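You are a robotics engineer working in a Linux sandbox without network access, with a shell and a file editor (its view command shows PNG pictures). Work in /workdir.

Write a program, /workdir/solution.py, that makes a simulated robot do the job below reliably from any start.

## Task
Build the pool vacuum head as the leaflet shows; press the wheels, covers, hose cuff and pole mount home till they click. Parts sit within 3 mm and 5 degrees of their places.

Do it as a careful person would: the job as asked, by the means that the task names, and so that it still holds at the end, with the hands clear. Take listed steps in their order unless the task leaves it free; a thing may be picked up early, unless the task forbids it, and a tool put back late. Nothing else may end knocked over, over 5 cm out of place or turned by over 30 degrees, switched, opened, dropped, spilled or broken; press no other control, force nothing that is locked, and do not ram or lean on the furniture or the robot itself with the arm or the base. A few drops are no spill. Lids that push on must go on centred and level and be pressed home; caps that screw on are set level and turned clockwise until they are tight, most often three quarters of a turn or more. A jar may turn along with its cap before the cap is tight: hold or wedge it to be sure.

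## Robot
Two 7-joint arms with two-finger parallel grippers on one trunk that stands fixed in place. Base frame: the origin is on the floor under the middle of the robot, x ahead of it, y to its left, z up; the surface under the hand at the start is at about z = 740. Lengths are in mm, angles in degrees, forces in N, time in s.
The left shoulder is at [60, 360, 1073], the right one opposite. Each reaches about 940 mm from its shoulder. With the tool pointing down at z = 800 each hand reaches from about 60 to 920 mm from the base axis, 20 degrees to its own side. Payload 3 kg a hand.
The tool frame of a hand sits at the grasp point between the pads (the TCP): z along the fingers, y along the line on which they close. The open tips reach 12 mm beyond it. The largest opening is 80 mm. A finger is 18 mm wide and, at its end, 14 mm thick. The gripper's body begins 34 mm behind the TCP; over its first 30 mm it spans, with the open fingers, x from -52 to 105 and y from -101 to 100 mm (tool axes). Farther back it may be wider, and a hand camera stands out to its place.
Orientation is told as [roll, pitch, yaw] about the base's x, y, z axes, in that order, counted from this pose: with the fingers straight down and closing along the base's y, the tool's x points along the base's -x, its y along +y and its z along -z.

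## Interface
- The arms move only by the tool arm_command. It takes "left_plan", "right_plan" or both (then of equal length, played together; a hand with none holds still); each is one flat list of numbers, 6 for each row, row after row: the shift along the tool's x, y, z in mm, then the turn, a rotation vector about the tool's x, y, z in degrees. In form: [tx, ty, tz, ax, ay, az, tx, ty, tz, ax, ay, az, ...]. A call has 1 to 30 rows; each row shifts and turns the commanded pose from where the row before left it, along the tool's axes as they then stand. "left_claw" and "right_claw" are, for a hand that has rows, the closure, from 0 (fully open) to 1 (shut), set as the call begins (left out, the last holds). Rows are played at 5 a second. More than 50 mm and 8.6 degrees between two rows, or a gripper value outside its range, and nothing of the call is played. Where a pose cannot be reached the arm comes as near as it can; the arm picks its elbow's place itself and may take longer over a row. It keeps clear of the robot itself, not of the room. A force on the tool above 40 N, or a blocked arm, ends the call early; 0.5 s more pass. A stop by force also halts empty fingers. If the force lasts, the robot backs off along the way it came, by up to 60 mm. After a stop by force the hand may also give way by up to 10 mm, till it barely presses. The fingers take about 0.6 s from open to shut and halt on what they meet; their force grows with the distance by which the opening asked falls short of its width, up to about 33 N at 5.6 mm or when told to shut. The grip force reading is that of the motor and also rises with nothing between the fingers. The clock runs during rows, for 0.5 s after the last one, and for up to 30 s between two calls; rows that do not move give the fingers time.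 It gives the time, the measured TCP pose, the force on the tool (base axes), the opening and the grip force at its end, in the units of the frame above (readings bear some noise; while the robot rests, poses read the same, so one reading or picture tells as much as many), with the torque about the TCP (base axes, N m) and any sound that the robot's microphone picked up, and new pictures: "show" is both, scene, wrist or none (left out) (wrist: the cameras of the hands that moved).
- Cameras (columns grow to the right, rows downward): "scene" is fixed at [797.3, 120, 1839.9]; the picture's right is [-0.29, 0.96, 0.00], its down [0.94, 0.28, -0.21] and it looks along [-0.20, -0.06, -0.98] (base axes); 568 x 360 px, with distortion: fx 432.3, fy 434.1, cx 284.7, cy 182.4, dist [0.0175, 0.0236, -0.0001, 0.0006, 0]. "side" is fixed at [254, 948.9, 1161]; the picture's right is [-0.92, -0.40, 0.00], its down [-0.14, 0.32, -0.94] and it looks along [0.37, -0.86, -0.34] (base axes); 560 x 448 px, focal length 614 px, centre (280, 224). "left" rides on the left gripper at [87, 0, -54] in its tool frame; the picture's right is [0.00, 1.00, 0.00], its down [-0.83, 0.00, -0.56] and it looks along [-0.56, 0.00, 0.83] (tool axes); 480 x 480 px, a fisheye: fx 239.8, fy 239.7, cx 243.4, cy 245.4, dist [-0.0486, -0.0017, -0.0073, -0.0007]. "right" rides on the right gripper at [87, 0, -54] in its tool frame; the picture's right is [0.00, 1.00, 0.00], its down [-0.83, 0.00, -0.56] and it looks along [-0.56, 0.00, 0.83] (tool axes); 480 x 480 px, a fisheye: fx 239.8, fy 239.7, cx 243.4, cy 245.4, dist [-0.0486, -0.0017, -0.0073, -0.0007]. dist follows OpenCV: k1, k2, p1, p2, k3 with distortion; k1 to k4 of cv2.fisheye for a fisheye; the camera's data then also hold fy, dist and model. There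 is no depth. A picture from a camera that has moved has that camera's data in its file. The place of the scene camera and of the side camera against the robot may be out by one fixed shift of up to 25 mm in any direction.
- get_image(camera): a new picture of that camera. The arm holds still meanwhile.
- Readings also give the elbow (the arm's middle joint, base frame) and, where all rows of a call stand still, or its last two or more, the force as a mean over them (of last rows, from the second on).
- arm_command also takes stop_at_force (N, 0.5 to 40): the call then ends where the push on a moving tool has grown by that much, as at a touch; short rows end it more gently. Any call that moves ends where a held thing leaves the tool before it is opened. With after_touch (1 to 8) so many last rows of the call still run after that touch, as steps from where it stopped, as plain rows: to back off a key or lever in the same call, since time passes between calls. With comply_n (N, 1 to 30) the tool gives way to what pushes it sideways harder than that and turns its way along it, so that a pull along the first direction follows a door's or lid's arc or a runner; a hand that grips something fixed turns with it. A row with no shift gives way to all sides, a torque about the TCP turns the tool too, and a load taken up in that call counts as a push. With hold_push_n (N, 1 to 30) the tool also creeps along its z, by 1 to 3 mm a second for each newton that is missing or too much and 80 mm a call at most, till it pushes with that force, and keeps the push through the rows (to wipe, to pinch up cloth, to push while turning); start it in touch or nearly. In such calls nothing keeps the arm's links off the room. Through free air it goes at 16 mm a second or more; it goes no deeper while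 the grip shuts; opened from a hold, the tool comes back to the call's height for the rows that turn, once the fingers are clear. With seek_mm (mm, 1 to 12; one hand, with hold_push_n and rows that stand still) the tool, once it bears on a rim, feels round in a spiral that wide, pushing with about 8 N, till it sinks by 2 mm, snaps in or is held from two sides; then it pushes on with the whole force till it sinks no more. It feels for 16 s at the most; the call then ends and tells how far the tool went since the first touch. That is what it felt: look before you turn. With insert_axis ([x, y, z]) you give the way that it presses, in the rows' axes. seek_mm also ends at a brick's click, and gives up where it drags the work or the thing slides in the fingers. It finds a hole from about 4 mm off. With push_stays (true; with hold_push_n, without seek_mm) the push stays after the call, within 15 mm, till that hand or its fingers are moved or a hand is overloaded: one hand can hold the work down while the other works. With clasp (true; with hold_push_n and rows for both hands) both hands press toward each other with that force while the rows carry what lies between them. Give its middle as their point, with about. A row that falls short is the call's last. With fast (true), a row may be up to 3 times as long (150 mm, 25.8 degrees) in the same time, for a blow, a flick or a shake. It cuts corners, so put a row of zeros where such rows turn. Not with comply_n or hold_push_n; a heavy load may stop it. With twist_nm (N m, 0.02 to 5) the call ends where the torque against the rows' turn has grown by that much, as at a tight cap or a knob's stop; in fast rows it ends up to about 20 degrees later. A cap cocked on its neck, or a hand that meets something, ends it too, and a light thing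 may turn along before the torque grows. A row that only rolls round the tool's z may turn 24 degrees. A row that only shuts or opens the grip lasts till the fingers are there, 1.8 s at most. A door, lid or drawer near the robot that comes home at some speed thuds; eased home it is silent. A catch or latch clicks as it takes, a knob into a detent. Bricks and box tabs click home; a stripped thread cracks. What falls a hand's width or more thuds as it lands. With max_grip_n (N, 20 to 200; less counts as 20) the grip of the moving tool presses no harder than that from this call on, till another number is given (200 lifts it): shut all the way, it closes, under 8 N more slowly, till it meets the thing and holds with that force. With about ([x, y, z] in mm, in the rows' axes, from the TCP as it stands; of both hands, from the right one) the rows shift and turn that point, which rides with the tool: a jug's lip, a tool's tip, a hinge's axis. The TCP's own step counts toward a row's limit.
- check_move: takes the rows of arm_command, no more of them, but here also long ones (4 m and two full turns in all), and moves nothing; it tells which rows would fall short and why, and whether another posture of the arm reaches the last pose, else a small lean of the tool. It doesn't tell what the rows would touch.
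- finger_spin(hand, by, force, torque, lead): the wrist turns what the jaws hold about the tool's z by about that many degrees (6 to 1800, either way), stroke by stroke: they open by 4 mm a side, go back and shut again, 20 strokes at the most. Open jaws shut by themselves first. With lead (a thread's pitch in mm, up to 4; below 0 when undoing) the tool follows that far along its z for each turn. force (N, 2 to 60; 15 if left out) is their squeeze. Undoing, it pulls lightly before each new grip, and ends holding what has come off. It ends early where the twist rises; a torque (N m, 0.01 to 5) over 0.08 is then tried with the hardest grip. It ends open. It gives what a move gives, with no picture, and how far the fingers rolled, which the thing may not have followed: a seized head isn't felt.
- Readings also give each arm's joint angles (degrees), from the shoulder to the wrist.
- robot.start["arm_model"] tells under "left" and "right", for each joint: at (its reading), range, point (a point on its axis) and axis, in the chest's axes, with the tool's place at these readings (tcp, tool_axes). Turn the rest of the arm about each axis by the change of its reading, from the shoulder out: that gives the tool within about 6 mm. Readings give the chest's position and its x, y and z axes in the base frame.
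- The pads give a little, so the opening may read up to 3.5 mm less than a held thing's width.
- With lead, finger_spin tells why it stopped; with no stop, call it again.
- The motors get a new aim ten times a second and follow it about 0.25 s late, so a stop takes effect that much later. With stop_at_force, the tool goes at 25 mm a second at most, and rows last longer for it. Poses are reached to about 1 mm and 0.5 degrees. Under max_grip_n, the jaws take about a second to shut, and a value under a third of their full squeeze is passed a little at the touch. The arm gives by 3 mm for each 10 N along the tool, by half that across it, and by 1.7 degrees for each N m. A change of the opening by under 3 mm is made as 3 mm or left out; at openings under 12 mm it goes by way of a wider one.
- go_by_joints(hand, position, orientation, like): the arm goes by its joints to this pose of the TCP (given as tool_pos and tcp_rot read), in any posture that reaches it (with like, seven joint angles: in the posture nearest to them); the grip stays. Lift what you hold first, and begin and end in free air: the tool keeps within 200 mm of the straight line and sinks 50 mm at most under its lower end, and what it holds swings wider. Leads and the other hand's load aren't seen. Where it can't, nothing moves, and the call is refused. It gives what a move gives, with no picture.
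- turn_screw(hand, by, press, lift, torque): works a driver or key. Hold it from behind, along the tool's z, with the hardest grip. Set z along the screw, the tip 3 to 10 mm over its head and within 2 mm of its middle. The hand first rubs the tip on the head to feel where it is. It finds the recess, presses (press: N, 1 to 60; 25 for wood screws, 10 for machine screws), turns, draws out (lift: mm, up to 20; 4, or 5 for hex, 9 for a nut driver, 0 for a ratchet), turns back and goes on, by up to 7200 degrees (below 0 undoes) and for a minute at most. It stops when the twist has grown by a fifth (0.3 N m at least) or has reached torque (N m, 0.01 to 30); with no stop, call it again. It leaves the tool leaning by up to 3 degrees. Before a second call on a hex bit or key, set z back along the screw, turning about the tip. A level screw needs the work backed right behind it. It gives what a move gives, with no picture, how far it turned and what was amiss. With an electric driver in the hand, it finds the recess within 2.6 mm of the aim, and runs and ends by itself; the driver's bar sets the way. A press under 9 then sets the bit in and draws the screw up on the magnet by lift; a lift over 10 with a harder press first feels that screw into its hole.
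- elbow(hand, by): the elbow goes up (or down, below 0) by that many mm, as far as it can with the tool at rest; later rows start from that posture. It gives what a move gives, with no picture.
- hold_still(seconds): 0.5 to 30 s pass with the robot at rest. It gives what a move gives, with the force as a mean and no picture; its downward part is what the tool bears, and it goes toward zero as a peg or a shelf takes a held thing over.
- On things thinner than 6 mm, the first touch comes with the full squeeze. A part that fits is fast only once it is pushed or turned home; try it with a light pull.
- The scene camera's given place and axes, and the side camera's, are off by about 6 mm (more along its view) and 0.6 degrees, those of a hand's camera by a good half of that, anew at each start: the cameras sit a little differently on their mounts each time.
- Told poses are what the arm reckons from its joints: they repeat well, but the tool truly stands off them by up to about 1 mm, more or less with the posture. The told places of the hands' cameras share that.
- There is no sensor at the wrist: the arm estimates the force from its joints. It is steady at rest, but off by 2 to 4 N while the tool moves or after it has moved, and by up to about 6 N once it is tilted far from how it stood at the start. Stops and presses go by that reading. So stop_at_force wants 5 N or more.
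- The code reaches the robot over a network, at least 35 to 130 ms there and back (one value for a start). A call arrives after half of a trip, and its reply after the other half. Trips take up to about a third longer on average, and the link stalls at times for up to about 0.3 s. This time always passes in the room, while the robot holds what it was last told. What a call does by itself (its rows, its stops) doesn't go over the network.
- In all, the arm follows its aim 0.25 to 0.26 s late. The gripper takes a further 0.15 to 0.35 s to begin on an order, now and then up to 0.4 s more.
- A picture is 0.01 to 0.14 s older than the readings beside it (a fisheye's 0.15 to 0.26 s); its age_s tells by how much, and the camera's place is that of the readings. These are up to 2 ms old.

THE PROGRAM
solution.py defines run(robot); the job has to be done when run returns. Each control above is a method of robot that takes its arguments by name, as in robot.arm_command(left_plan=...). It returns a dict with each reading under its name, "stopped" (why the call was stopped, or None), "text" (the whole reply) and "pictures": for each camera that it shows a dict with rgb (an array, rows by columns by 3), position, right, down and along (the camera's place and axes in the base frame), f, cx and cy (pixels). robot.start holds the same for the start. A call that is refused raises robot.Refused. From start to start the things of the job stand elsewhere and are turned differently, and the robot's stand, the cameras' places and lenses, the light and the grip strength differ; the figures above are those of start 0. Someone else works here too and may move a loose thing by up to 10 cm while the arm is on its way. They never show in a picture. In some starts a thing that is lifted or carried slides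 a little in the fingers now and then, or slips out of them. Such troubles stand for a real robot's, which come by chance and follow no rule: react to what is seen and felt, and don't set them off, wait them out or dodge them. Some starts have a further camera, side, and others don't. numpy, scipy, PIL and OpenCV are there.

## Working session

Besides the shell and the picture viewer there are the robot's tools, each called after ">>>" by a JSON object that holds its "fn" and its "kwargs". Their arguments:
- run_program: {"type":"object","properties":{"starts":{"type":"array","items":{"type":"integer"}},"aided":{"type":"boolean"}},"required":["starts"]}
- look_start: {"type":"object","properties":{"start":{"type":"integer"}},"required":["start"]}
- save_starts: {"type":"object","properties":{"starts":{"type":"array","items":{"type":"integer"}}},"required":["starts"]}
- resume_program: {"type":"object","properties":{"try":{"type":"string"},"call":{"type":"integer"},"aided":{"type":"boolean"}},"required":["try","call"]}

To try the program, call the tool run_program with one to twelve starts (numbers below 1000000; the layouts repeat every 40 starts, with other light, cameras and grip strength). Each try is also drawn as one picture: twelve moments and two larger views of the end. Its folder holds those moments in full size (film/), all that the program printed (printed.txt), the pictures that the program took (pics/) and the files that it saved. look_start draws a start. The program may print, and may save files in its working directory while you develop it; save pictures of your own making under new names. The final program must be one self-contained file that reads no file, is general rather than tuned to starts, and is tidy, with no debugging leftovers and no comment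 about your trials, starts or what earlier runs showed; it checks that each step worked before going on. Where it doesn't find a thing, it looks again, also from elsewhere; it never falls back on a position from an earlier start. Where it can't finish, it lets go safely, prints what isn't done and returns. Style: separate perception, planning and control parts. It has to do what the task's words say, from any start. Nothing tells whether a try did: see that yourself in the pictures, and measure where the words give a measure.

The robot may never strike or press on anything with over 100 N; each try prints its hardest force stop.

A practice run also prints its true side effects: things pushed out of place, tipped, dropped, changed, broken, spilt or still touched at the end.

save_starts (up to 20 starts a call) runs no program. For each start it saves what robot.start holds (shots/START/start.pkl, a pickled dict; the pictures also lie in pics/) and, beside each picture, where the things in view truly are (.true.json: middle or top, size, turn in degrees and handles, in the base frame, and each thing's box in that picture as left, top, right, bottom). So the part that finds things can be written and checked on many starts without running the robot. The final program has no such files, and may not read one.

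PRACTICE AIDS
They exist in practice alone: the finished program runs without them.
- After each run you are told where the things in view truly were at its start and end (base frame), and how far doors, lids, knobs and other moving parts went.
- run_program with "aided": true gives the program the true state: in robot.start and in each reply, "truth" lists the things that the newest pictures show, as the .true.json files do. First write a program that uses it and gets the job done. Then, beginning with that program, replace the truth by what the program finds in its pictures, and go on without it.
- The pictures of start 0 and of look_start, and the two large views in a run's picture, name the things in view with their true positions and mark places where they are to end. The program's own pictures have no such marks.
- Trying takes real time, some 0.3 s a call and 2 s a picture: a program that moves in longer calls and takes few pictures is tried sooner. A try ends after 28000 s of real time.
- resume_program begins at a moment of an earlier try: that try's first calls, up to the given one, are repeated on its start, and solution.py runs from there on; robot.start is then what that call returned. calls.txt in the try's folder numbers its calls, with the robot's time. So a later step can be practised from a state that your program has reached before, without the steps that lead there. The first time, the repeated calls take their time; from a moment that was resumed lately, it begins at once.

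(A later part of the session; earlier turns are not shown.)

>>> {"fn": "run_program", "kwargs": {"starts": [132,136,137,138,139,140,141,142,143,144,145,146]}}

```text
start 132: the program ran to its end; ended at 897 s after 422 calls; force stops 0; side effects: none; picture: runs/025_start132/film.png
truly, at the start (base frame, mm): vacuum head body middle [591.0, 53.0, 755.0], turned -90.0 degrees; ballast weight middle [565.0, -345.0, 748.0], turned 164.0 degrees; ballast weight middle [723.0, -99.0, 748.0], turned -145.0 degrees; ballast weight middle [390.0, -53.0, 748.0], turned -73.0 degrees; ballast weight middle [724.0, -15.0, 748.0], turned -102.0 degrees; wheel middle [590.0, 437.0, 754.0], turned -36.0 degrees; wheel middle [712.0, 410.0, 754.0], turned -114.0 degrees; wheel middle [858.0, 257.0, 754.0], turned -49.0 degrees; wheel middle [779.0, 336.0, 754.0], turned 57.0 degrees; weight cover middle [481.0, -201.0, 750.0], turned 159.0 degrees; weight cover middle [682.0, -310.0, 750.0], turned 46.0 degrees; hose cuff middle [425.0, 399.0, 761.0], turned -32.0 degrees; pole mount middle [819.0, 441.0, 754.0], turned -149.0 degrees; wheel holder middle [590.0, 305.0, 758.0], turned -90.0 degrees; leaflet middle [887.0, -70.0, 873.0], turned -87.0 degrees
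truly, at the end (base frame, mm): vacuum head body middle [591.0, 54.0, 755.0], turned -90.0 degrees; ballast weight middle [625.0, -14.0, 761.0], turned -90.0 degrees; ballast weight middle [558.0, -14.0, 761.0], turned 90.0 degrees; ballast weight middle [558.0, 121.0, 761.0], turned 90.0 degrees; ballast weight middle [625.0, 121.0, 761.0], turned -90.0 degrees; wheel middle [544.0, 175.0, 763.0], turned 91.0 degrees; wheel middle [546.0, -69.0, 763.0], turned 90.0 degrees; wheel middle [636.0, 176.0, 763.0], turned 90.0 degrees; wheel middle [638.0, -68.0, 763.0], turned -90.0 degrees; weight cover middle [591.0, 122.0, 763.0], turned -89.0 degrees; weight cover middle [592.0, -14.0, 763.0], turned 91.0 degrees; hose cuff middle [565.0, 53.0, 783.0], turned 118.0 degrees; pole mount middle [635.0, 54.0, 803.0], turned 90.0 degrees; wheel holder middle [590.0, 305.0, 758.0], turned -90.0 degrees
The vacuum head is built.

start 136: the program ran to its end; ended at 922 s after 419 calls; force stops 0; side effects: none; picture: runs/025_start136/film.png
truly, at the start (base frame, mm): vacuum head body middle [534.0, 194.0, 755.0], turned -162.0 degrees; ballast weight middle [622.0, -40.0, 748.0], turned 37.0 degrees; ballast weight middle [672.0, -153.0, 748.0], turned 141.0 degrees; ballast weight middle [769.0, 158.0, 748.0], turned -123.0 degrees; ballast weight middle [581.0, -151.0, 748.0], turned -146.0 degrees; wheel middle [841.0, 408.0, 754.0], turned -106.0 degrees; wheel middle [885.0, 489.0, 754.0], turned 18.0 degrees; wheel middle [797.0, 234.0, 754.0], turned -32.0 degrees; wheel middle [545.0, 361.0, 754.0], turned 163.0 degrees; weight cover middle [765.0, -272.0, 750.0], turned 0.0 degrees; weight cover middle [760.0, -110.0, 750.0],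 turned -175.0 degrees; hose cuff middle [855.0, 105.0, 761.0], turned -64.0 degrees; pole mount middle [681.0, 534.0, 754.0], turned -16.0 degrees; wheel holder middle [690.0, 405.0, 758.0], turned -90.0 degrees
truly, at the end (base frame, mm): vacuum head body middle [537.0, 197.0, 755.0], turned -163.0 degrees; ballast weight middle [612.0, 185.0, 761.0], turned 17.0 degrees; ballast weight middle [461.0, 209.0, 761.0], turned -162.0 degrees; ballast weight middle [591.0, 250.0, 761.0], turned -162.0 degrees; ballast weight middle [482.0, 145.0, 761.0], turned -162.0 degrees; wheel middle [667.0, 190.0, 763.0], turned -163.0 degrees; wheel middle [639.0, 278.0, 763.0], turned 18.0 degrees; wheel middle [434.0, 116.0, 763.0], turned -163.0 degrees; wheel middle [407.0, 204.0, 763.0], turned 18.0 degrees; weight cover middle [472.0, 177.0, 763.0], turned 17.0 degrees; weight cover middle [602.0, 217.0, 763.0], turned -163.0 degrees; hose cuff middle [529.0, 222.0, 783.0], turned -80.0 degrees; pole mount middle [550.0, 155.0, 803.0], turned -163.0 degrees
The vacuum head is built.

start 137: the program ran to its end; ended at 915 s after 406 calls; force stops 0; side effects: none; picture: runs/025_start137/film.png
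truly, at the start (base frame, mm): vacuum head body middle [651.0, 120.0, 755.0], turned -89.0 degrees; ballast weight middle [577.0, -295.0, 748.0], turned 137.0 degrees; ballast weight middle [632.0, -173.0, 748.0], turned 148.0 degrees; ballast weight middle [724.0, -81.0, 748.0], turned 150.0 degrees; ballast weight middle [536.0, -226.0, 748.0], turned 94.0 degrees; wheel middle [784.0, 329.0, 754.0], turned -180.0 degrees; wheel middle [482.0, 162.0, 754.0], turned 174.0 degrees; wheel middle [519.0, 304.0, 754.0], turned -124.0 degrees; wheel middle [781.0, 194.0, 754.0], turned -94.0 degrees; weight cover middle [490.0, 5.0, 750.0], turned 170.0 degrees; weight cover middle [744.0, -244.0, 750.0], turned 137.0 degrees; hose cuff middle [918.0, 364.0, 761.0], turned 100.0 degrees; pole mount middle [693.0, 498.0, 754.0], turned 34.0 degrees; wheel holder middle [640.0, 355.0, 758.0], turned -90.0 degrees
truly, at the end (base frame, mm): vacuum head body middle [651.0, 119.0, 755.0], turned -89.0 degrees; ballast weight middle [685.0, 52.0, 761.0], turned 91.0 degrees; ballast weight middle [617.0, 187.0, 761.0], turned 91.0 degrees; ballast weight middle [685.0, 188.0, 761.0], turned -89.0 degrees; ballast weight middle [618.0, 51.0, 761.0], turned 91.0 degrees; wheel middle [699.0, -2.0, 763.0], turned -89.0 degrees; wheel middle [696.0, 242.0, 763.0], turned 91.0 degrees; wheel middle [607.0, -4.0, 763.0], turned -89.0 degrees; wheel middle [604.0, 240.0, 763.0], turned 91.0 degrees; weight cover middle [650.0, 187.0, 763.0], turned -89.0 degrees; weight cover middle [652.0, 51.0, 763.0], turned -89.0 degrees; hose cuff middle [625.0, 119.0, 783.0], turned 151.0 degrees; pole mount middle [695.0, 120.0, 803.0], turned -90.0 degrees
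The vacuum head is built.

start 138: the program ran to its end; ended at 936 s after 446 calls; force stops 0; side effects: none; picture: runs/025_start138/film.png
truly, at the start (base frame, mm): vacuum head body middle [584.0, -6.0, 755.0], turned -179.0 degrees; ballast weight middle [593.0, -556.0, 748.0], turned 160.0 degrees; ballast weight middle [679.0, -453.0, 748.0], turned 1.0 degrees; ballast weight middle [679.0, -287.0, 748.0], turned 59.0 degrees; ballast weight middle [514.0, -427.0, 748.0], turned 98.0 degrees; wheel middle [711.0, 156.0, 754.0], turned 39.0 degrees; wheel middle [709.0, 296.0, 754.0], turned -52.0 degrees; wheel middle [400.0, 161.0, 754.0], turned -114.0 degrees; wheel middle [820.0, 256.0, 754.0], turned 28.0 degrees; weight cover middle [462.0, -145.0, 750.0], turned 79.0 degrees; weight cover middle [647.0, -372.0, 750.0], turned 104.0 degrees; hose cuff middle [636.0, -166.0, 761.0], turned 49.0 degrees; pole mount middle [854.0, 139.0, 754.0], turned -142.0 degrees; wheel holder middle [590.0, 155.0, 758.0], turned -90.0 degrees
truly, at the end (base frame, mm): vacuum head body middle [587.0, -6.0, 755.0], turned -179.0 degrees; ballast weight middle [518.0, 28.0, 761.0], turned -180.0 degrees; ballast weight middle [654.0, 29.0, 761.0], turned 1.0 degrees; ballast weight middle [655.0, -38.0, 761.0], turned -179.0 degrees; ballast weight middle [519.0, -41.0, 761.0], turned -180.0 degrees; wheel middle [466.0, -53.0, 763.0], turned -179.0 degrees; wheel middle [710.0, -50.0, 763.0], turned 0.0 degrees; wheel middle [465.0, 39.0, 763.0], turned -179.0 degrees; wheel middle [709.0, 42.0, 763.0], turned -179.0 degrees; weight cover middle [519.0, -7.0, 763.0], turned -179.0 degrees; weight cover middle [655.0, -5.0, 763.0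], turned -179.0 degrees; hose cuff middle [587.0, 20.0, 783.0], turned -89.0 degrees; pole mount middle [588.0, -50.0, 803.0], turned 1.0 degrees
The vacuum head is built.

start 139: the program ran to its end; ended at 828 s after 392 calls; force stops 0; side effects: none; picture: runs/025_start139/film.png
truly, at the start (base frame, mm): vacuum head body middle [578.0, -54.0, 755.0], turned 37.0 degrees; ballast weight middle [807.0, -112.0, 748.0], turned -164.0 degrees; ballast weight middle [670.0, -278.0, 748.0], turned -16.0 degrees; ballast weight middle [447.0, -295.0, 748.0], turned -5.0 degrees; ballast weight middle [754.0, -276.0, 748.0], turned 99.0 degrees; wheel middle [813.0, 98.0, 754.0], turned 17.0 degrees; wheel middle [810.0, 10.0, 754.0], turned -95.0 degrees; wheel middle [812.0, 300.0, 754.0], turned -178.0 degrees; wheel middle [524.0, 319.0, 754.0], turned 101.0 degrees; weight cover middle [749.0, -395.0, 750.0], turned -91.0 degrees; weight cover middle [474.0, -441.0, 750.0], turned 106.0 degrees; hose cuff middle [511.0, 204.0, 761.0], turned -166.0 degrees; pole mount middle [728.0, 334.0, 754.0], turned 5.0 degrees; wheel holder middle [640.0, 205.0, 758.0], turned -90.0 degrees
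truly, at the end (base frame, mm): vacuum head body middle [577.0, -53.0, 755.0], turned 38.0 degrees; ballast weight middle [611.0, 15.0, 761.0], turned 38.0 degrees; ballast weight middle [652.0, -37.0, 761.0], turned 38.0 degrees; ballast weight middle [503.0, -67.0, 761.0], turned 37.0 degrees; ballast weight middle [544.0, -120.0, 761.0], turned -142.0 degrees; wheel middle [453.0, -91.0, 763.0], turned -142.0 degrees; wheel middle [646.0, 58.0, 763.0], turned -142.0 degrees; wheel middle [702.0, -14.0, 763.0], turned -142.0 degrees; wheel middle [509.0, -164.0, 763.0], turned -142.0 degrees; weight cover middle [524.0, -94.0, 763.0], turned 38.0 degrees; weight cover middle [631.0, -11.0, 763.0], turned 38.0 degrees; hose cuff middle [593.0, -73.0, 783.0], turned -22.0 degrees; pole mount middle [550.0, -18.0, 803.0], turned -142.0 degrees
The vacuum head is built.

start 140: the program ran to its end; ended at 947 s after 418 calls; force stops 0; side effects: none; picture: runs/025_start140/film.png
truly, at the start (base frame, mm): vacuum head body middle [642.0, 176.0, 755.0], turned -90.0 degrees; ballast weight middle [711.0, -151.0, 748.0], turned 39.0 degrees; ballast weight middle [505.0, 21.0, 748.0], turned -106.0 degrees; ballast weight middle [702.0, -44.0, 748.0], turned -102.0 degrees; ballast weight middle [530.0, 172.0, 748.0], turned -9.0 degrees; wheel middle [701.0, 547.0, 754.0], turned -34.0 degrees; wheel middle [638.0, 375.0, 768.0], turned -176.0 degrees; wheel middle [513.0, 524.0, 754.0], turned 163.0 degrees; wheel middle [428.0, 252.0, 754.0], turned 30.0 degrees; weight cover middle [737.0, -231.0, 750.0], turned -86.0 degrees; weight cover middle [771.0, -353.0, 750.0], turned -76.0 degrees; hose cuff middle [775.0, 217.0, 761.0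], turned -179.0 degrees; pole mount middle [826.0, 435.0, 754.0], turned -47.0 degrees; wheel holder middle [637.0, 411.0, 758.0], turned -89.0 degrees; leaflet middle [958.0, 53.0, 873.0], turned -83.0 degrees
truly, at the end (base frame, mm): vacuum head body middle [648.0, 175.0, 755.0], turned -90.0 degrees; ballast weight middle [614.0, 108.0, 761.0], turned 90.0 degrees; ballast weight middle [682.0, 107.0, 761.0], turned -90.0 degrees; ballast weight middle [615.0, 243.0, 761.0], turned 90.0 degrees; ballast weight middle [682.0, 243.0, 761.0], turned -91.0 degrees; wheel middle [693.0, 53.0, 763.0], turned -90.0 degrees; wheel middle [695.0, 297.0, 763.0], turned -90.0 degrees; wheel middle [601.0, 53.0, 763.0], turned 89.0 degrees; wheel middle [603.0, 297.0, 763.0], turned 90.0 degrees; weight cover middle [648.0, 243.0, 763.0], turned 90.0 degrees; weight cover middle [648.0, 107.0, 763.0], turned -90.0 degrees; hose cuff middle [622.0, 175.0, 783.0], turned -75.0 degrees; pole mount middle [692.0, 175.0, 803.0], turned -90.0 degrees; wheel holder middle [637.0, 411.0, 758.0], turned -89.0 degrees
The vacuum head is built.

start 141: the program ran to its end; ended at 870 s after 395 calls; force stops 0; side effects: none; picture: runs/025_start141/film.png
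truly, at the start (base frame, mm): vacuum head body middle [676.0, 15.0, 755.0], turned 89.0 degrees; ballast weight middle [798.0, -318.0, 748.0], turned 86.0 degrees; ballast weight middle [807.0, -237.0, 748.0], turned -91.0 degrees; ballast weight middle [657.0, -273.0, 748.0], turned -156.0 degrees; ballast weight middle [656.0, -472.0, 748.0], turned -69.0 degrees; wheel middle [502.0, 69.0, 754.0], turned 46.0 degrees; wheel middle [814.0, 49.0, 754.0], turned -123.0 degrees; wheel middle [493.0, 268.0, 754.0], turned -114.0 degrees; wheel middle [793.0, 262.0, 754.0], turned 157.0 degrees; weight cover middle [474.0, -75.0, 750.0], turned -17.0 degrees; weight cover middle [645.0, -374.0, 750.0], turned -111.0 degrees; hose cuff middle [819.0, 120.0, 761.0], turned 179.0 degrees; pole mount middle [619.0, 383.0, 754.0], turned 16.0 degrees; wheel holder middle [640.0, 255.0, 758.0], turned -90.0 degrees; leaflet middle [968.0, -105.0, 873.0], turned -91.0 degrees
truly, at the end (base frame, mm): vacuum head body middle [682.0, 9.0, 755.0], turned 90.0 degrees; ballast weight middle [714.0, -60.0, 761.0], turned 89.0 degrees; ballast weight middle [648.0, 77.0, 761.0], turned 89.0 degrees; ballast weight middle [646.0, -59.0, 761.0], turned 90.0 degrees; ballast weight middle [716.0, 76.0, 761.0], turned 90.0 degrees; wheel middle [729.0, 131.0, 763.0], turned 90.0 degrees; wheel middle [637.0, 132.0, 763.0], turned 90.0 degrees; wheel middle [634.0, -112.0, 763.0], turned 90.0 degrees; wheel middle [726.0, -113.0, 763.0], turned 89.0 degrees; weight cover middle [682.0, 77.0, 763.0], turned 90.0 degrees; weight cover middle [681.0, -59.0, 763.0], turned 90.0 degrees; hose cuff middle [708.0, 9.0, 783.0], turned 58.0 degrees; pole mount middle [638.0, 10.0,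 803.0], turned 90.0 degrees
The vacuum head is built.

start 142: the program ran to its end; ended at 914 s after 411 calls; force stops 0; side effects: none; picture: runs/025_start142/film.png
truly, at the start (base frame, mm): vacuum head body middle [686.0, 15.0, 755.0], turned -97.0 degrees; ballast weight middle [642.0, -314.0, 748.0], turned 54.0 degrees; ballast weight middle [496.0, -137.0, 748.0], turned -96.0 degrees; ballast weight middle [543.0, -45.0, 748.0], turned 152.0 degrees; ballast weight middle [799.0, -224.0, 748.0], turned 166.0 degrees; wheel middle [665.0, 403.0, 754.0], turned 59.0 degrees; wheel middle [728.0, 282.0, 755.0], turned 4.0 degrees; wheel middle [500.0, 257.0, 754.0], turned -55.0 degrees; wheel middle [839.0, 397.0, 754.0], turned -21.0 degrees; weight cover middle [493.0, -278.0, 750.0], turned -49.0 degrees; weight cover middle [503.0, -440.0, 750.0], turned 151.0 degrees; hose cuff middle [467.0, 123.0, 761.0], turned 101.0 degrees; pole mount middle [757.0, 439.0, 754.0], turned 25.0 degrees; wheel holder middle [646.0, 262.0, 758.0], turned -95.0 degrees
truly, at the end (base frame, mm): vacuum head body middle [691.0, 14.0, 755.0], turned -97.0 degrees; ballast weight middle [716.0, -57.0, 761.0], turned 83.0 degrees; ballast weight middle [665.0, 86.0, 761.0], turned 83.0 degrees; ballast weight middle [732.0, 77.0, 761.0], turned -97.0 degrees; ballast weight middle [649.0, -49.0, 761.0], turned 83.0 degrees; wheel middle [631.0, -102.0, 763.0], turned 83.0 degrees; wheel middle [722.0, -113.0, 763.0], turned -97.0 degrees; wheel middle [660.0, 141.0, 763.0], turned 83.0 degrees; wheel middle [751.0, 130.0, 763.0], turned 83.0 degrees; weight cover middle [683.0, -53.0, 763.0], turned -97.0 degrees; weight cover middle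 [699.0, 82.0, 763.0], turned -97.0 degrees; hose cuff middle [665.0, 17.0, 783.0], turned 157.0 degrees; pole mount middle [735.0, 9.0, 803.0], turned 83.0 degrees
The vacuum head is built.

start 143: the program ran to its end; ended at 903 s after 409 calls; force stops 0; side effects: none; picture: runs/025_start143/film.png
truly, at the start (base frame, mm): vacuum head body middle [644.0, 123.0, 755.0], turned -91.0 degrees; ballast weight middle [512.0, 141.0, 748.0], turned -39.0 degrees; ballast weight middle [490.0, 6.0, 748.0], turned 140.0 degrees; ballast weight middle [505.0, -118.0, 748.0], turned 97.0 degrees; ballast weight middle [714.0, -92.0, 748.0], turned 152.0 degrees; wheel middle [640.0, 346.0, 764.0], turned 90.0 degrees; wheel middle [781.0, 287.0, 754.0], turned 123.0 degrees; wheel middle [869.0, 395.0, 754.0], turned 21.0 degrees; wheel middle [612.0, 482.0, 754.0], turned -103.0 degrees; weight cover middle [486.0, -210.0, 750.0], turned -75.0 degrees; weight cover middle [804.0, -283.0, 750.0], turned -2.0 degrees; hose cuff middle [436.0, 358.0, 761.0], turned -63.0 degrees; pole mount middle [784.0, 402.0, 754.0], turned -1.0 degrees; wheel holder middle [640.0, 355.0, 758.0], turned -90.0 degrees
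truly, at the end (base frame, mm): vacuum head body middle [645.0, 125.0, 755.0], turned -91.0 degrees; ballast weight middle [680.0, 192.0, 761.0], turned -91.0 degrees; ballast weight middle [613.0, 193.0, 761.0], turned -91.0 degrees; ballast weight middle [609.0, 58.0, 761.0], turned 89.0 degrees; ballast weight middle [677.0, 57.0, 761.0], turned -91.0 degrees; wheel middle [692.0, 246.0, 763.0], turned -91.0 degrees; wheel middle [689.0, 2.0, 763.0], turned -91.0 degrees; wheel middle [600.0, 248.0, 763.0], turned -91.0 degrees; wheel middle [597.0, 4.0, 763.0], turned -91.0 degrees; weight cover middle [646.0, 193.0, 763.0], turned -91.0 degrees; weight cover middle [644.0, 57.0, 763.0], turned 89.0 degrees; hose cuff middle [619.0, 125.0, 783.0], turned 107.0 degrees; pole mount middle [689.0, 124.0, 803.0], turned 89.0 degrees
The vacuum head is built.

start 144: the program ran to its end; ended at 892 s after 419 calls; force stops 0; side effects: none; picture: runs/025_start144/film.png
truly, at the start (base frame, mm): vacuum head body middle [552.0, 124.0, 755.0], turned 179.0 degrees; ballast weight middle [429.0, -257.0, 748.0], turned 60.0 degrees; ballast weight middle [787.0, -21.0, 748.0], turned -163.0 degrees; ballast weight middle [627.0, -39.0, 748.0], turned -74.0 degrees; ballast weight middle [501.0, -443.0, 748.0], turned 114.0 degrees; wheel middle [519.0, 355.0, 754.0], turned -113.0 degrees; wheel middle [469.0, 271.0, 754.0], turned -27.0 degrees; wheel middle [598.0, 375.0, 754.0], turned -115.0 degrees; wheel middle [763.0, 191.0, 754.0], turned -21.0 degrees; weight cover middle [363.0, -32.0, 750.0], turned 59.0 degrees; weight cover middle [686.0, -124.0, 750.0], turned -70.0 degrees; hose cuff middle [626.0, 461.0, 761.0], turned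 -42.0 degrees; pole mount middle [749.0, 289.0, 754.0], turned 30.0 degrees; wheel holder middle [590.0, 305.0, 758.0], turned -90.0 degrees
truly, at the end (base frame, mm): vacuum head body middle [559.0, 131.0, 755.0], turned 179.0 degrees; ballast weight middle [627.0, 163.0, 761.0], turned 179.0 degrees; ballast weight middle [490.0, 98.0, 761.0], turned 179.0 degrees; ballast weight middle [491.0, 166.0, 761.0], turned 179.0 degrees; ballast weight middle [626.0, 97.0, 761.0], turned 178.0 degrees; wheel middle [680.0, 83.0, 763.0], turned 178.0 degrees; wheel middle [438.0, 180.0, 763.0], turned 179.0 degrees; wheel middle [682.0, 175.0, 763.0], turned 178.0 degrees; wheel middle [436.0, 88.0, 763.0], turned 179.0 degrees; weight cover middle [491.0, 133.0, 763.0], turned 179.0 degrees; weight cover middle [627.0, 130.0, 763.0], turned -1.0 degrees; hose cuff middle [560.0, 157.0, 783.0], turned 134.0 degrees; pole mount middle [558.0, 87.0, 803.0], turned 179.0 degrees; wheel holder middle [590.0, 305.0, 758.0], turned -90.0 degrees
The vacuum head is built.

start 145: the program ran to its end; ended at 949 s after 412 calls; force stops 0; side effects: none; picture: runs/025_start145/film.png
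truly, at the start (base frame, mm): vacuum head body middle [711.0, -41.0, 755.0], turned 97.0 degrees; ballast weight middle [502.0, 53.0, 748.0], turned -44.0 degrees; ballast weight middle [668.0, -257.0, 748.0], turned 171.0 degrees; ballast weight middle [700.0, -428.0, 748.0], turned 1.0 degrees; ballast weight middle [538.0, -135.0, 748.0], turned 100.0 degrees; wheel middle [517.0, 139.0, 754.0], turned 129.0 degrees; wheel middle [774.0, 192.0, 754.0], turned 46.0 degrees; wheel middle [871.0, 218.0, 754.0], turned 27.0 degrees; wheel middle [595.0, 361.0, 754.0], turned -10.0 degrees; weight cover middle [647.0, -343.0, 750.0], turned -83.0 degrees; weight cover middle [428.0, -116.0, 750.0], turned 9.0 degrees; hose cuff middle [760.0, 322.0, 761.0], turned 66.0 degrees; pole mount middle [455.0, 324.0, 754.0], turned -59.0 degrees; wheel holder middle [640.0, 255.0, 758.0], turned -90.0 degrees
truly, at the end (base frame, mm): vacuum head body middle [713.0, -41.0, 755.0], turned 97.0 degrees; ballast weight middle [738.0, 29.0, 761.0], turned -83.0 degrees; ballast weight middle [687.0, -112.0, 761.0], turned -83.0 degrees; ballast weight middle [755.0, -104.0, 761.0], turned 97.0 degrees; ballast weight middle [671.0, 23.0, 761.0], turned 97.0 degrees; wheel middle [653.0, 74.0, 763.0], turned 97.0 degrees; wheel middle [682.0, -168.0, 763.0], turned -82.0 degrees; wheel middle [744.0, 85.0, 763.0], turned -83.0 degrees; wheel middle [773.0, -157.0, 763.0], turned -83.0 degrees; weight cover middle [705.0, 26.0, 763.0], turned 97.0 degrees; weight cover middle [721.0, -109.0, 763.0], turned 97.0 degrees; hose cuff middle [739.0, -38.0, 783.0], turned 52.0 degrees; pole mount middle [669.0, -47.0, 803.0], turned -84.0 degrees
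The vacuum head is built.

start 146: the program ran to its end; ended at 878 s after 417 calls; force stops 0; side effects: none; picture: runs/025_start146/film.png
truly, at the start (base frame, mm): vacuum head body middle [591.0, 27.0, 755.0], turned -92.0 degrees; ballast weight middle [714.0, -60.0, 748.0], turned 32.0 degrees; ballast weight middle [442.0, 76.0, 748.0], turned 132.0 degrees; ballast weight middle [478.0, -220.0, 748.0], turned 118.0 degrees; ballast weight middle [658.0, -176.0, 748.0], turned -42.0 degrees; wheel middle [351.0, 193.0, 754.0], turned 88.0 degrees; wheel middle [404.0, 303.0, 754.0], turned -20.0 degrees; wheel middle [700.0, 381.0, 754.0], turned -24.0 degrees; wheel middle [804.0, 359.0, 754.0], turned 13.0 degrees; weight cover middle [599.0, -294.0, 750.0], turned -74.0 degrees; weight cover middle [732.0, -407.0, 750.0], turned -87.0 degrees; hose cuff middle [731.0, 86.0, 761.0], turned -33.0 degrees; pole mount middle [594.0, 456.0, 754.0], turned -86.0 degrees; wheel holder middle [590.0, 305.0, 758.0], turned -90.0 degrees; leaflet middle [898.0, -35.0, 873.0], turned -86.0 degrees
truly, at the end (base frame, mm): vacuum head body middle [597.0, 25.0, 755.0], turned -92.0 degrees; ballast weight middle [565.0, 94.0, 761.0], turned 88.0 degrees; ballast weight middle [633.0, 91.0, 761.0], turned 88.0 degrees; ballast weight middle [560.0, -41.0, 761.0], turned -92.0 degrees; ballast weight middle [627.0, -44.0, 761.0], turned -92.0 degrees; wheel middle [647.0, 145.0, 763.0], turned 88.0 degrees; wheel middle [555.0, 148.0, 763.0], turned 88.0 degrees; wheel middle [546.0, -96.0, 763.0], turned 88.0 degrees; wheel middle [638.0, -99.0, 763.0], turned -92.0 degrees; weight cover middle [594.0, -43.0, 763.0], turned 88.0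 degrees; weight cover middle [599.0, 93.0, 763.0], turned -92.0 degrees; hose cuff middle [571.0, 26.0, 783.0], turned 119.0 degrees; pole mount middle [641.0, 23.0, 803.0], turned 88.0 degrees; wheel holder middle [590.0, 305.0, 758.0], turned -90.0 degrees
The vacuum head is built.
```

```bash
cd /workdir/dev; python rep2.py 025; ls /workdir/runs/025_start146 /workdir/runs/025_start146/film | head -40; grep -h "END" /workdir/runs/025*/trace.txt | awk '{printf "%s ",$NF}'; cp -r src /tmp/src_025
```

```text
===== 025_start132
cx2 ins ! cx2 ins ! gone cx2 ins ! cx2 ins ! c ins sits c ins sits c ins sits c ins sitsx5 c ins ! sitsx2 c ins ! cx2 ins ! cx2 ins !
===== 025_start136
cx2 ins ! cx2 ins ! cx2 ins ! cx3 ins ! c ins sits c ins sits c ins sits c ins sitsx5 c ins ! sitsx2 c ins ! gone cx2 ins ! cx2 ins !
===== 025_start137
cx2 ins ! cx2 ins ! cx2 ins ! cx2 ins ! c ins sits c ins sits c ins sits c ins sitsx5 c ins ! sitsx2 c ins ! gone cx2 ins ! cx2 ins !
===== 025_start138
cx2 ins ! cx2 ins ! cx2 ins ! cx2 ins ! c ins sits c ins sits c ins sits c ins sitsx5 c ins ! sitsx2 c ins ! cx2 ins ! gone notfree R down cx2 ins !
===== 025_start139
cx2 ins ! cx2 ins ! cx2 ins ! cx2 ins ! c ins sits c ins sits c ins sits c ins sitsx5 c ins ! sitsx2 c ins ! cx2 ins ! cx2 ins !
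===== 025_start140
c ins ! cx2 ins ! cx2 ins ! cx2 ins ! c ins sits c ins sits c ins sits c ins sitsx5 c ins ! sitsx2 c down sitsx2 gone sitsx2 c ins ! cx2 ins ! cx2 ins !
===== 025_start141
cx2 ins ! cx2 ins ! cx2 ins ! cx2 ins ! c ins sits c ins sits c ins sits c ins sitsx5 c ins ! sitsx2 c ins ! cx2 ins ! cx2 ins !
===== 025_start142
cx2 ins ! cx2 ins ! cx2 ins ! cx3 ins ! c ins sits c ins sits c ins sits c ins sitsx5 c ins ! sitsx2 c ins ! cx2 ins ! cx2 ins !
===== 025_start143
cx2 ins ! cx2 ins ! cx2 ins ! cx3 ins ! c ins sits c ins sits c ins sits c ins sitsx5 c ins ! sitsx2 c ins ! cx2 ins ! cx2 ins !
===== 025_start144
cx2 ins ! cx2 ins ! cx2 ins ! cx2 ins ! gone c ins sits c ins sits c ins sits cx2 ins sitsx5 c ins ! sitsx2 c ins ! cx2 ins ! cx2 ins !
===== 025_start145
cx2 ins ! cx2 ins ! cx2 ins ! cx2 ins ! c ins sits c ins nogo ins sits c ins sits c ins sitsx5 c ins ! sitsx2 notfree sitsx2 c ins ! cx2 ins ! cx2 ins !
===== 025_start146
cx2 ins ! cx2 ins ! cx2 ins ! cx2 ins ! c ins sits c ins sits c ins sits c ins sitsx5 c ins ! sitsx2 c ins ! cx2 ins ! cx2 ins !
/workdir/runs/025_start146:
calls.txt
film
film.png
log.pkl
pics
printed.txt
solution.py
trace.txt

/workdir/runs/025_start146/film:
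00_0s.png
01_24s.png
02_64s.png
03_118s.png
04_148s.png
05_201s.png
06_290s.png
07_360s.png
08_448s.png
09_555s.png
10_760s.png
11_878s.png
101 110 108 129 93 122 93 96 88 100 98 98 
```

```bash
cd /workdir/dev; grep -B14 -A22 "SETDOWN" /workdir/runs/025_start140/trace.txt | cut -c8-170; echo ======; grep -B10 -A12 "would not go" /workdir/runs/025_start145/trace.txt | cut -c8-170;  grep -B6 -A12 "not free" /workdir/runs/025_start145/trace.txt | cut -c8-170; echo =====; grep -B12 -A14 "not free" /workdir/runs/025_start138/trace.txt | cut -c8-170; cat chaos.py
```

```text
#280    glide right ran {'pace': 2.0} to goal 0.6 -0.1 0.2 part in body 67.9 -0.7 25.0
#281    text arm_command ['heard: snap']
#281    glide right STOP {'pace': 1.0, 'touch': 22} to goal -0.2 -0.8 -21.6 part in body 67.2 0.1 23.0
#284    follow body 1 True q0.88 647.5 179.4 740.4 d 0.0 1.0 -0.0 0.0deg 
#284    missing cover seated False 1.00 0.96
#289    follow body 2 True q0.73 646.9 179.2 740.2 d -0.6 -0.1 -0.3 0.2deg 
#289    sits True q0.64 -0.0 -0.2 -0.5 -1.1 -5.8 0.7
#289    sits True q0.63 -0.3 0.4 -0.5 -3.3 7.9 -0.4
#289 PICK cover right cost 25.4
#293    follow cover 1 True q1.00 738.1 -231.2 749.9 d 0.2 -0.1 -0.6 0.3deg 
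#293    follow cover 1 True q1.00 738.1 -231.2 749.9 d 0.0 -0.0 0.0 0.0deg 
#295    follow cover 1 True q0.93 737.9 -231.2 750.1 d -0.2 0.1 0.2 0.2deg 
#295    follow cover 2 True q0.96 737.9 -231.2 749.9 d 0.0 -0.0 -0.1 0.1deg 
#298    closed right 738.5 -231.0 758.1  w 33 lean 0 gap 31.9 off -0.6 0.0 -0.2 -0.0 0.1 -0.0
#299 SETDOWN right
#303    glide right STOP {'pace': 1.5, 'touch': 6} to goal -0.0 -0.2 -11.8 part in body 200.1 -205.7 10.0
#305 LOOKFOR cover
#307    follow body 1 True q0.88 648.0 179.8 740.1 d 1.2 0.5 -0.1 0.4deg 
#309    find cover 1 thorough ['cover 440 -18 750 up -0.0 -0.0 1.0 q0.87']
#314    follow body 2 True q0.71 647.0 179.2 740.1 d -1.0 -0.6 0.1 0.4deg 
#314    sits True q0.64 0.0 -0.0 -0.5 -0.7 -5.4 0.4
#314    sits True q0.62 -0.2 0.2 -0.1 -3.4 7.2 -0.3
#314 PICK cover left cost 1.2
#317    follow cover 1 False q0.00 440.4 -18.0 750.2 d 0.0 0.0 0.0 0.0deg 
#317    find cover 1  ['cover 371 -7 750 up -0.1 0.0 1.0 q0.77']
#317 SETBACK the cover is no longer where it was
#322    follow body 2 True q0.74 646.9 179.1 740.2 d -0.1 -0.1 0.0 0.1deg 
#322    sits True q0.64 -0.1 -0.7 -0.1 -0.1 -3.3 0.3
#322    sits True q0.60 -0.2 0.5 -0.1 -3.1 5.5 -0.6
#322 PICK cover left cost 1.4
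#325    follow cover 1 True q0.93 370.2 -6.4 749.6 d -1.0 0.6 -0.4 3.5deg 
#325    follow cover 1 True q0.93 370.2 -6.4 749.6 d 0.0 0.0 -0.0 0.0deg 
#327    follow cover 1 True q0.87 370.1 -6.5 749.7 d -0.0 -0.1 0.1 0.1deg 
#327    follow cover 2 True q0.90 370.1 -6.5 749.6 d -0.0 0.0 -0.1 0.1deg 
#330    closed left 370.0 -6.2 758.2  w 33 lean 0 gap 31.9 off -0.3 -0.0 -0.6 0.0 0.2 -0.0
#331 INSERT left seat 0 cost 0.5 lean 0
#333    hold True -0.1 0.1 0.9 -0.0 -0.1 0.2  sup 0.73 0.72
======
#198    follow weight 1 True q0.67 668.1 -256.1 748.2 d -0.0 0.0 0.0 0.1deg 
#200    follow weight 1 True q0.76 667.3 -256.5 748.9 d -0.8 -0.4 0.7 0.4deg 
#200    follow weight 2 True q0.69 667.3 -256.5 749.0 d -0.0 -0.0 0.1 0.1deg 
#203    closed right 667.5 -256.0 761.0  w 18 lean 0 gap 17.6 off -0.5 -0.0 -0.5 -0.0 0.1 -0.0
#204 INSERT right seat 1 cost 1.0 lean 0
#206    hold True 0.0 -0.6 -0.2 0.0 0.0 0.2  sup 0.77 0.77
#206    follow body 1 True q0.76 709.7 -39.5 740.3 d 0.1 0.1 0.0 0.1deg 
#208    hold True 0.2 -0.5 -0.9 -0.0 0.2 -0.1  sup 0.65 0.66
#208    follow body 1 True q0.77 709.5 -39.6 740.3 d -0.2 -0.1 0.0 0.1deg 
#211    glide right STOP {'pace': 1.0, 'touch': 6} to goal -0.2 0.2 -6.4 part in body -67.0 35.5 29.4
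#211 SETBACK the weight would not go in
#212 INSERT right seat 1 cost 0.7 lean 0
#214    hold True -1.7 -0.2 -1.2 -0.0 1.7 -0.3  sup 0.73 0.74
#214    follow body 1 True q0.78 709.4 -40.1 740.2 d -0.1 -0.5 -0.1 0.2deg 
#216    hold True -0.8 -0.1 -2.3 0.0 0.0 -0.1  sup 0.57 0.55
#216    follow body 1 True q0.65 709.5 -40.6 740.6 d 0.1 -0.5 0.4 0.1deg 
#219    glide right STOP {'pace': 1.0, 'touch': 6} to goal -0.6 -0.1 -5.1 part in body -66.8 34.9 28.2
#220    glide right ran {'pace': 1.0} to goal 0.1 -0.8 0.2 part in body -70.2 31.4 28.3
#221    glide right ran {'pace': 1.0} to goal -0.1 0.0 0.6 part in body -70.6 31.9 24.4
#222    glide right ran {'pace': 2.0} to goal -0.3 0.2 0.1 part in body -68.3 33.4 23.0
#223    glide right STOP {'pace': 1.0, 'touch': 6} to goal -0.6 0.1 -22.7 part in body -68.2 33.0 21.8
#227    follow body 1 True q0.75 709.9 -41.2 740.5 d 0.4 -0.6 -0.1 0.3deg 
#227    sits True q0.63 0.6 0.9 -0.0 -1.0 -0.7 -0.1
#308    follow body 2 True q0.75 711.9 -40.5 740.2 d 0.2 0.4 -0.2 0.2deg 
#308    sits True q0.72 -1.2 0.9 0.8 2.4 0.9 1.7
#308    sits True q0.69 -0.2 1.2 0.0 0.7 7.7 0.0
#308 PICK cover right cost 32.0
#311    follow cover 1 True q0.97 647.2 -341.3 749.8 d 0.6 -1.2 -0.5 10.9deg 
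#311    follow cover 1 True q0.97 647.2 -341.3 749.8 d 0.0 -0.0 0.0 0.0deg 
#311 SETBACK the way to the cover is not free
#316    follow body 2 True q0.77 712.1 -40.4 740.2 d 0.2 0.1 0.0 0.0deg 
#316    sits True q0.69 -1.0 0.6 0.4 2.3 1.0 1.7
#316    sits True q0.68 -0.1 0.7 -0.4 0.8 8.1 0.1
#316 PICK cover right cost 1.0
#319    follow cover 1 True q0.97 645.7 -342.1 749.5 d -1.5 -0.8 -0.3 0.4deg 
#319    follow cover 1 True q0.96 645.7 -342.1 749.5 d 0.0 -0.0 0.0 0.0deg 
#321    follow cover 1 True q0.92 646.1 -342.0 750.0 d 0.4 0.1 0.5 0.1deg 
#321    follow cover 2 True q0.92 646.0 -342.1 749.9 d -0.1 -0.0 -0.2 0.1deg 
#324    closed right 645.9 -342.0 757.5  w 33 lean 0 gap 32.0 off -0.1 -0.0 0.4 0.0 0.0 0.0
#325 INSERT right seat 1 cost 0.7 lean 0
#327    hold True 0.5 -0.8 1.0 -0.0 -0.0 -0.1  sup 0.79 0.79
#327    follow body 1 True q0.72 712.2 -40.4 740.2 d 0.0 0.0 0.0 0.1deg 
=====
#369    missing hose cuff seated False 1.00 0.69
#369 PICK pole mount left cost 19.6
#372    follow pole mount 1 True q0.61 853.9 139.3 754.3 d 0.5 0.6 0.3 1.1deg 
#372    follow pole mount 1 True q0.61 853.9 139.3 754.3 d -0.0 -0.0 0.0 0.0deg 
#374    follow pole mount 1 False q0.19 853.9 139.3 754.3 d 0.0 0.0 0.0 0.0deg 
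#374    find pole mount 1  []
#374 SETBACK the pole mount is no longer where it was
#375 LOOKFOR pole mount
#379    find pole mount 1 thorough ['pole mount 853 140 755 up 0.0 1.0 0.0 q0.66']
#379 PICK pole mount left cost 21.7
#382    follow pole mount 1 True q0.62 853.6 139.3 754.7 d 0.2 -0.3 0.1 3.7deg 
#382    follow pole mount 1 True q0.63 853.6 139.3 754.7 d -0.0 0.0 0.0 0.3deg 
#382 SETBACK the way to the pole mount is not free
#383 PICK pole mount left cost 34.1
#386    follow pole mount 1 True q0.59 853.6 139.4 754.3 d 0.0 0.1 -0.5 0.2deg 
#386    follow pole mount 1 True q0.59 853.6 139.4 754.2 d 0.1 -0.0 -0.1 0.0deg 
#388    follow pole mount 1 True q0.32 853.9 139.4 754.6 d 0.3 -0.0 0.4 3.8deg 
#388    follow pole mount 2 True q0.59 853.7 139.6 754.7 d -0.3 0.2 0.1 0.5deg 
#391    closed left 843.2 150.2 765.6 ROUGH w 29 lean 21 gap 25.1 off 0.0 -0.0 -0.3 0.2 0.0 -0.2
#392 SETDOWN left
#398    glide left STOP {'pace': 1.5, 'touch': 6} to goal -0.7 0.6 -12.6 part in body 184.2 -185.8 14.2
#400 LOOKFOR pole mount
#402    follow body 1 True q0.64 586.5 -5.3 739.8 d -0.3 -0.7 -0.6 0.1deg 
#404    follow body 1 True q0.57 587.2 -6.2 739.3 d 0.7 -0.9 -0.4 0.1deg 
#404    find pole mount 1 thorough ['pole mount 398 183 754 up -0.0 1.0 0.0 q0.73']
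#404 PICK pole mount right cost 9.2
#408    follow pole mount 1 True q0.73 399.0 182.5 754.5 d 0.7 -0.9 0.2 0.2deg 

# ---- development stress test: lets parts fall on purpose ----
_insert = Job.insert
_drops = {}
_MOST = {'wheel': 0, 'weight': 0, 'cover': 2, 'hose cuff': 1, 'pole mount': 1}
def _chaos_insert(s, hand, choice):
    rng = _T.setdefault('rng', np.random.default_rng(int(abs(s.scene.body.pose[0, 3]) * 1000)))
    thing = s.rig.holds[hand].thing
    if _drops.get(thing, 0) < _MOST[thing.kind.name]:
        _drops[thing] = _drops.get(thing, 0) + 1
        at = choice.tool[:3, 3] + [*rng.normal(0, 22, 2), GATE + rng.uniform(0, 30)]
        tool = turn(np.r_[rng.normal(0, 8, 2), rng.normal(0, 20)]) @ choice.tool; tool[:3, 3] = at
        s.rig.travel(hand, tool); s.rig.holds.pop(hand); s.rig.set_jaws(hand, min(80, choice.grasp.width + 25))
        thing.state, thing.pose[2, 3] = 'lost', TABLE + 10
        raise Setback('CHAOS drop of ' + thing.kind.name)
    return _insert(s, hand, choice)
Job.insert = _chaos_insert
Job.MOST_STEPS = 60
```

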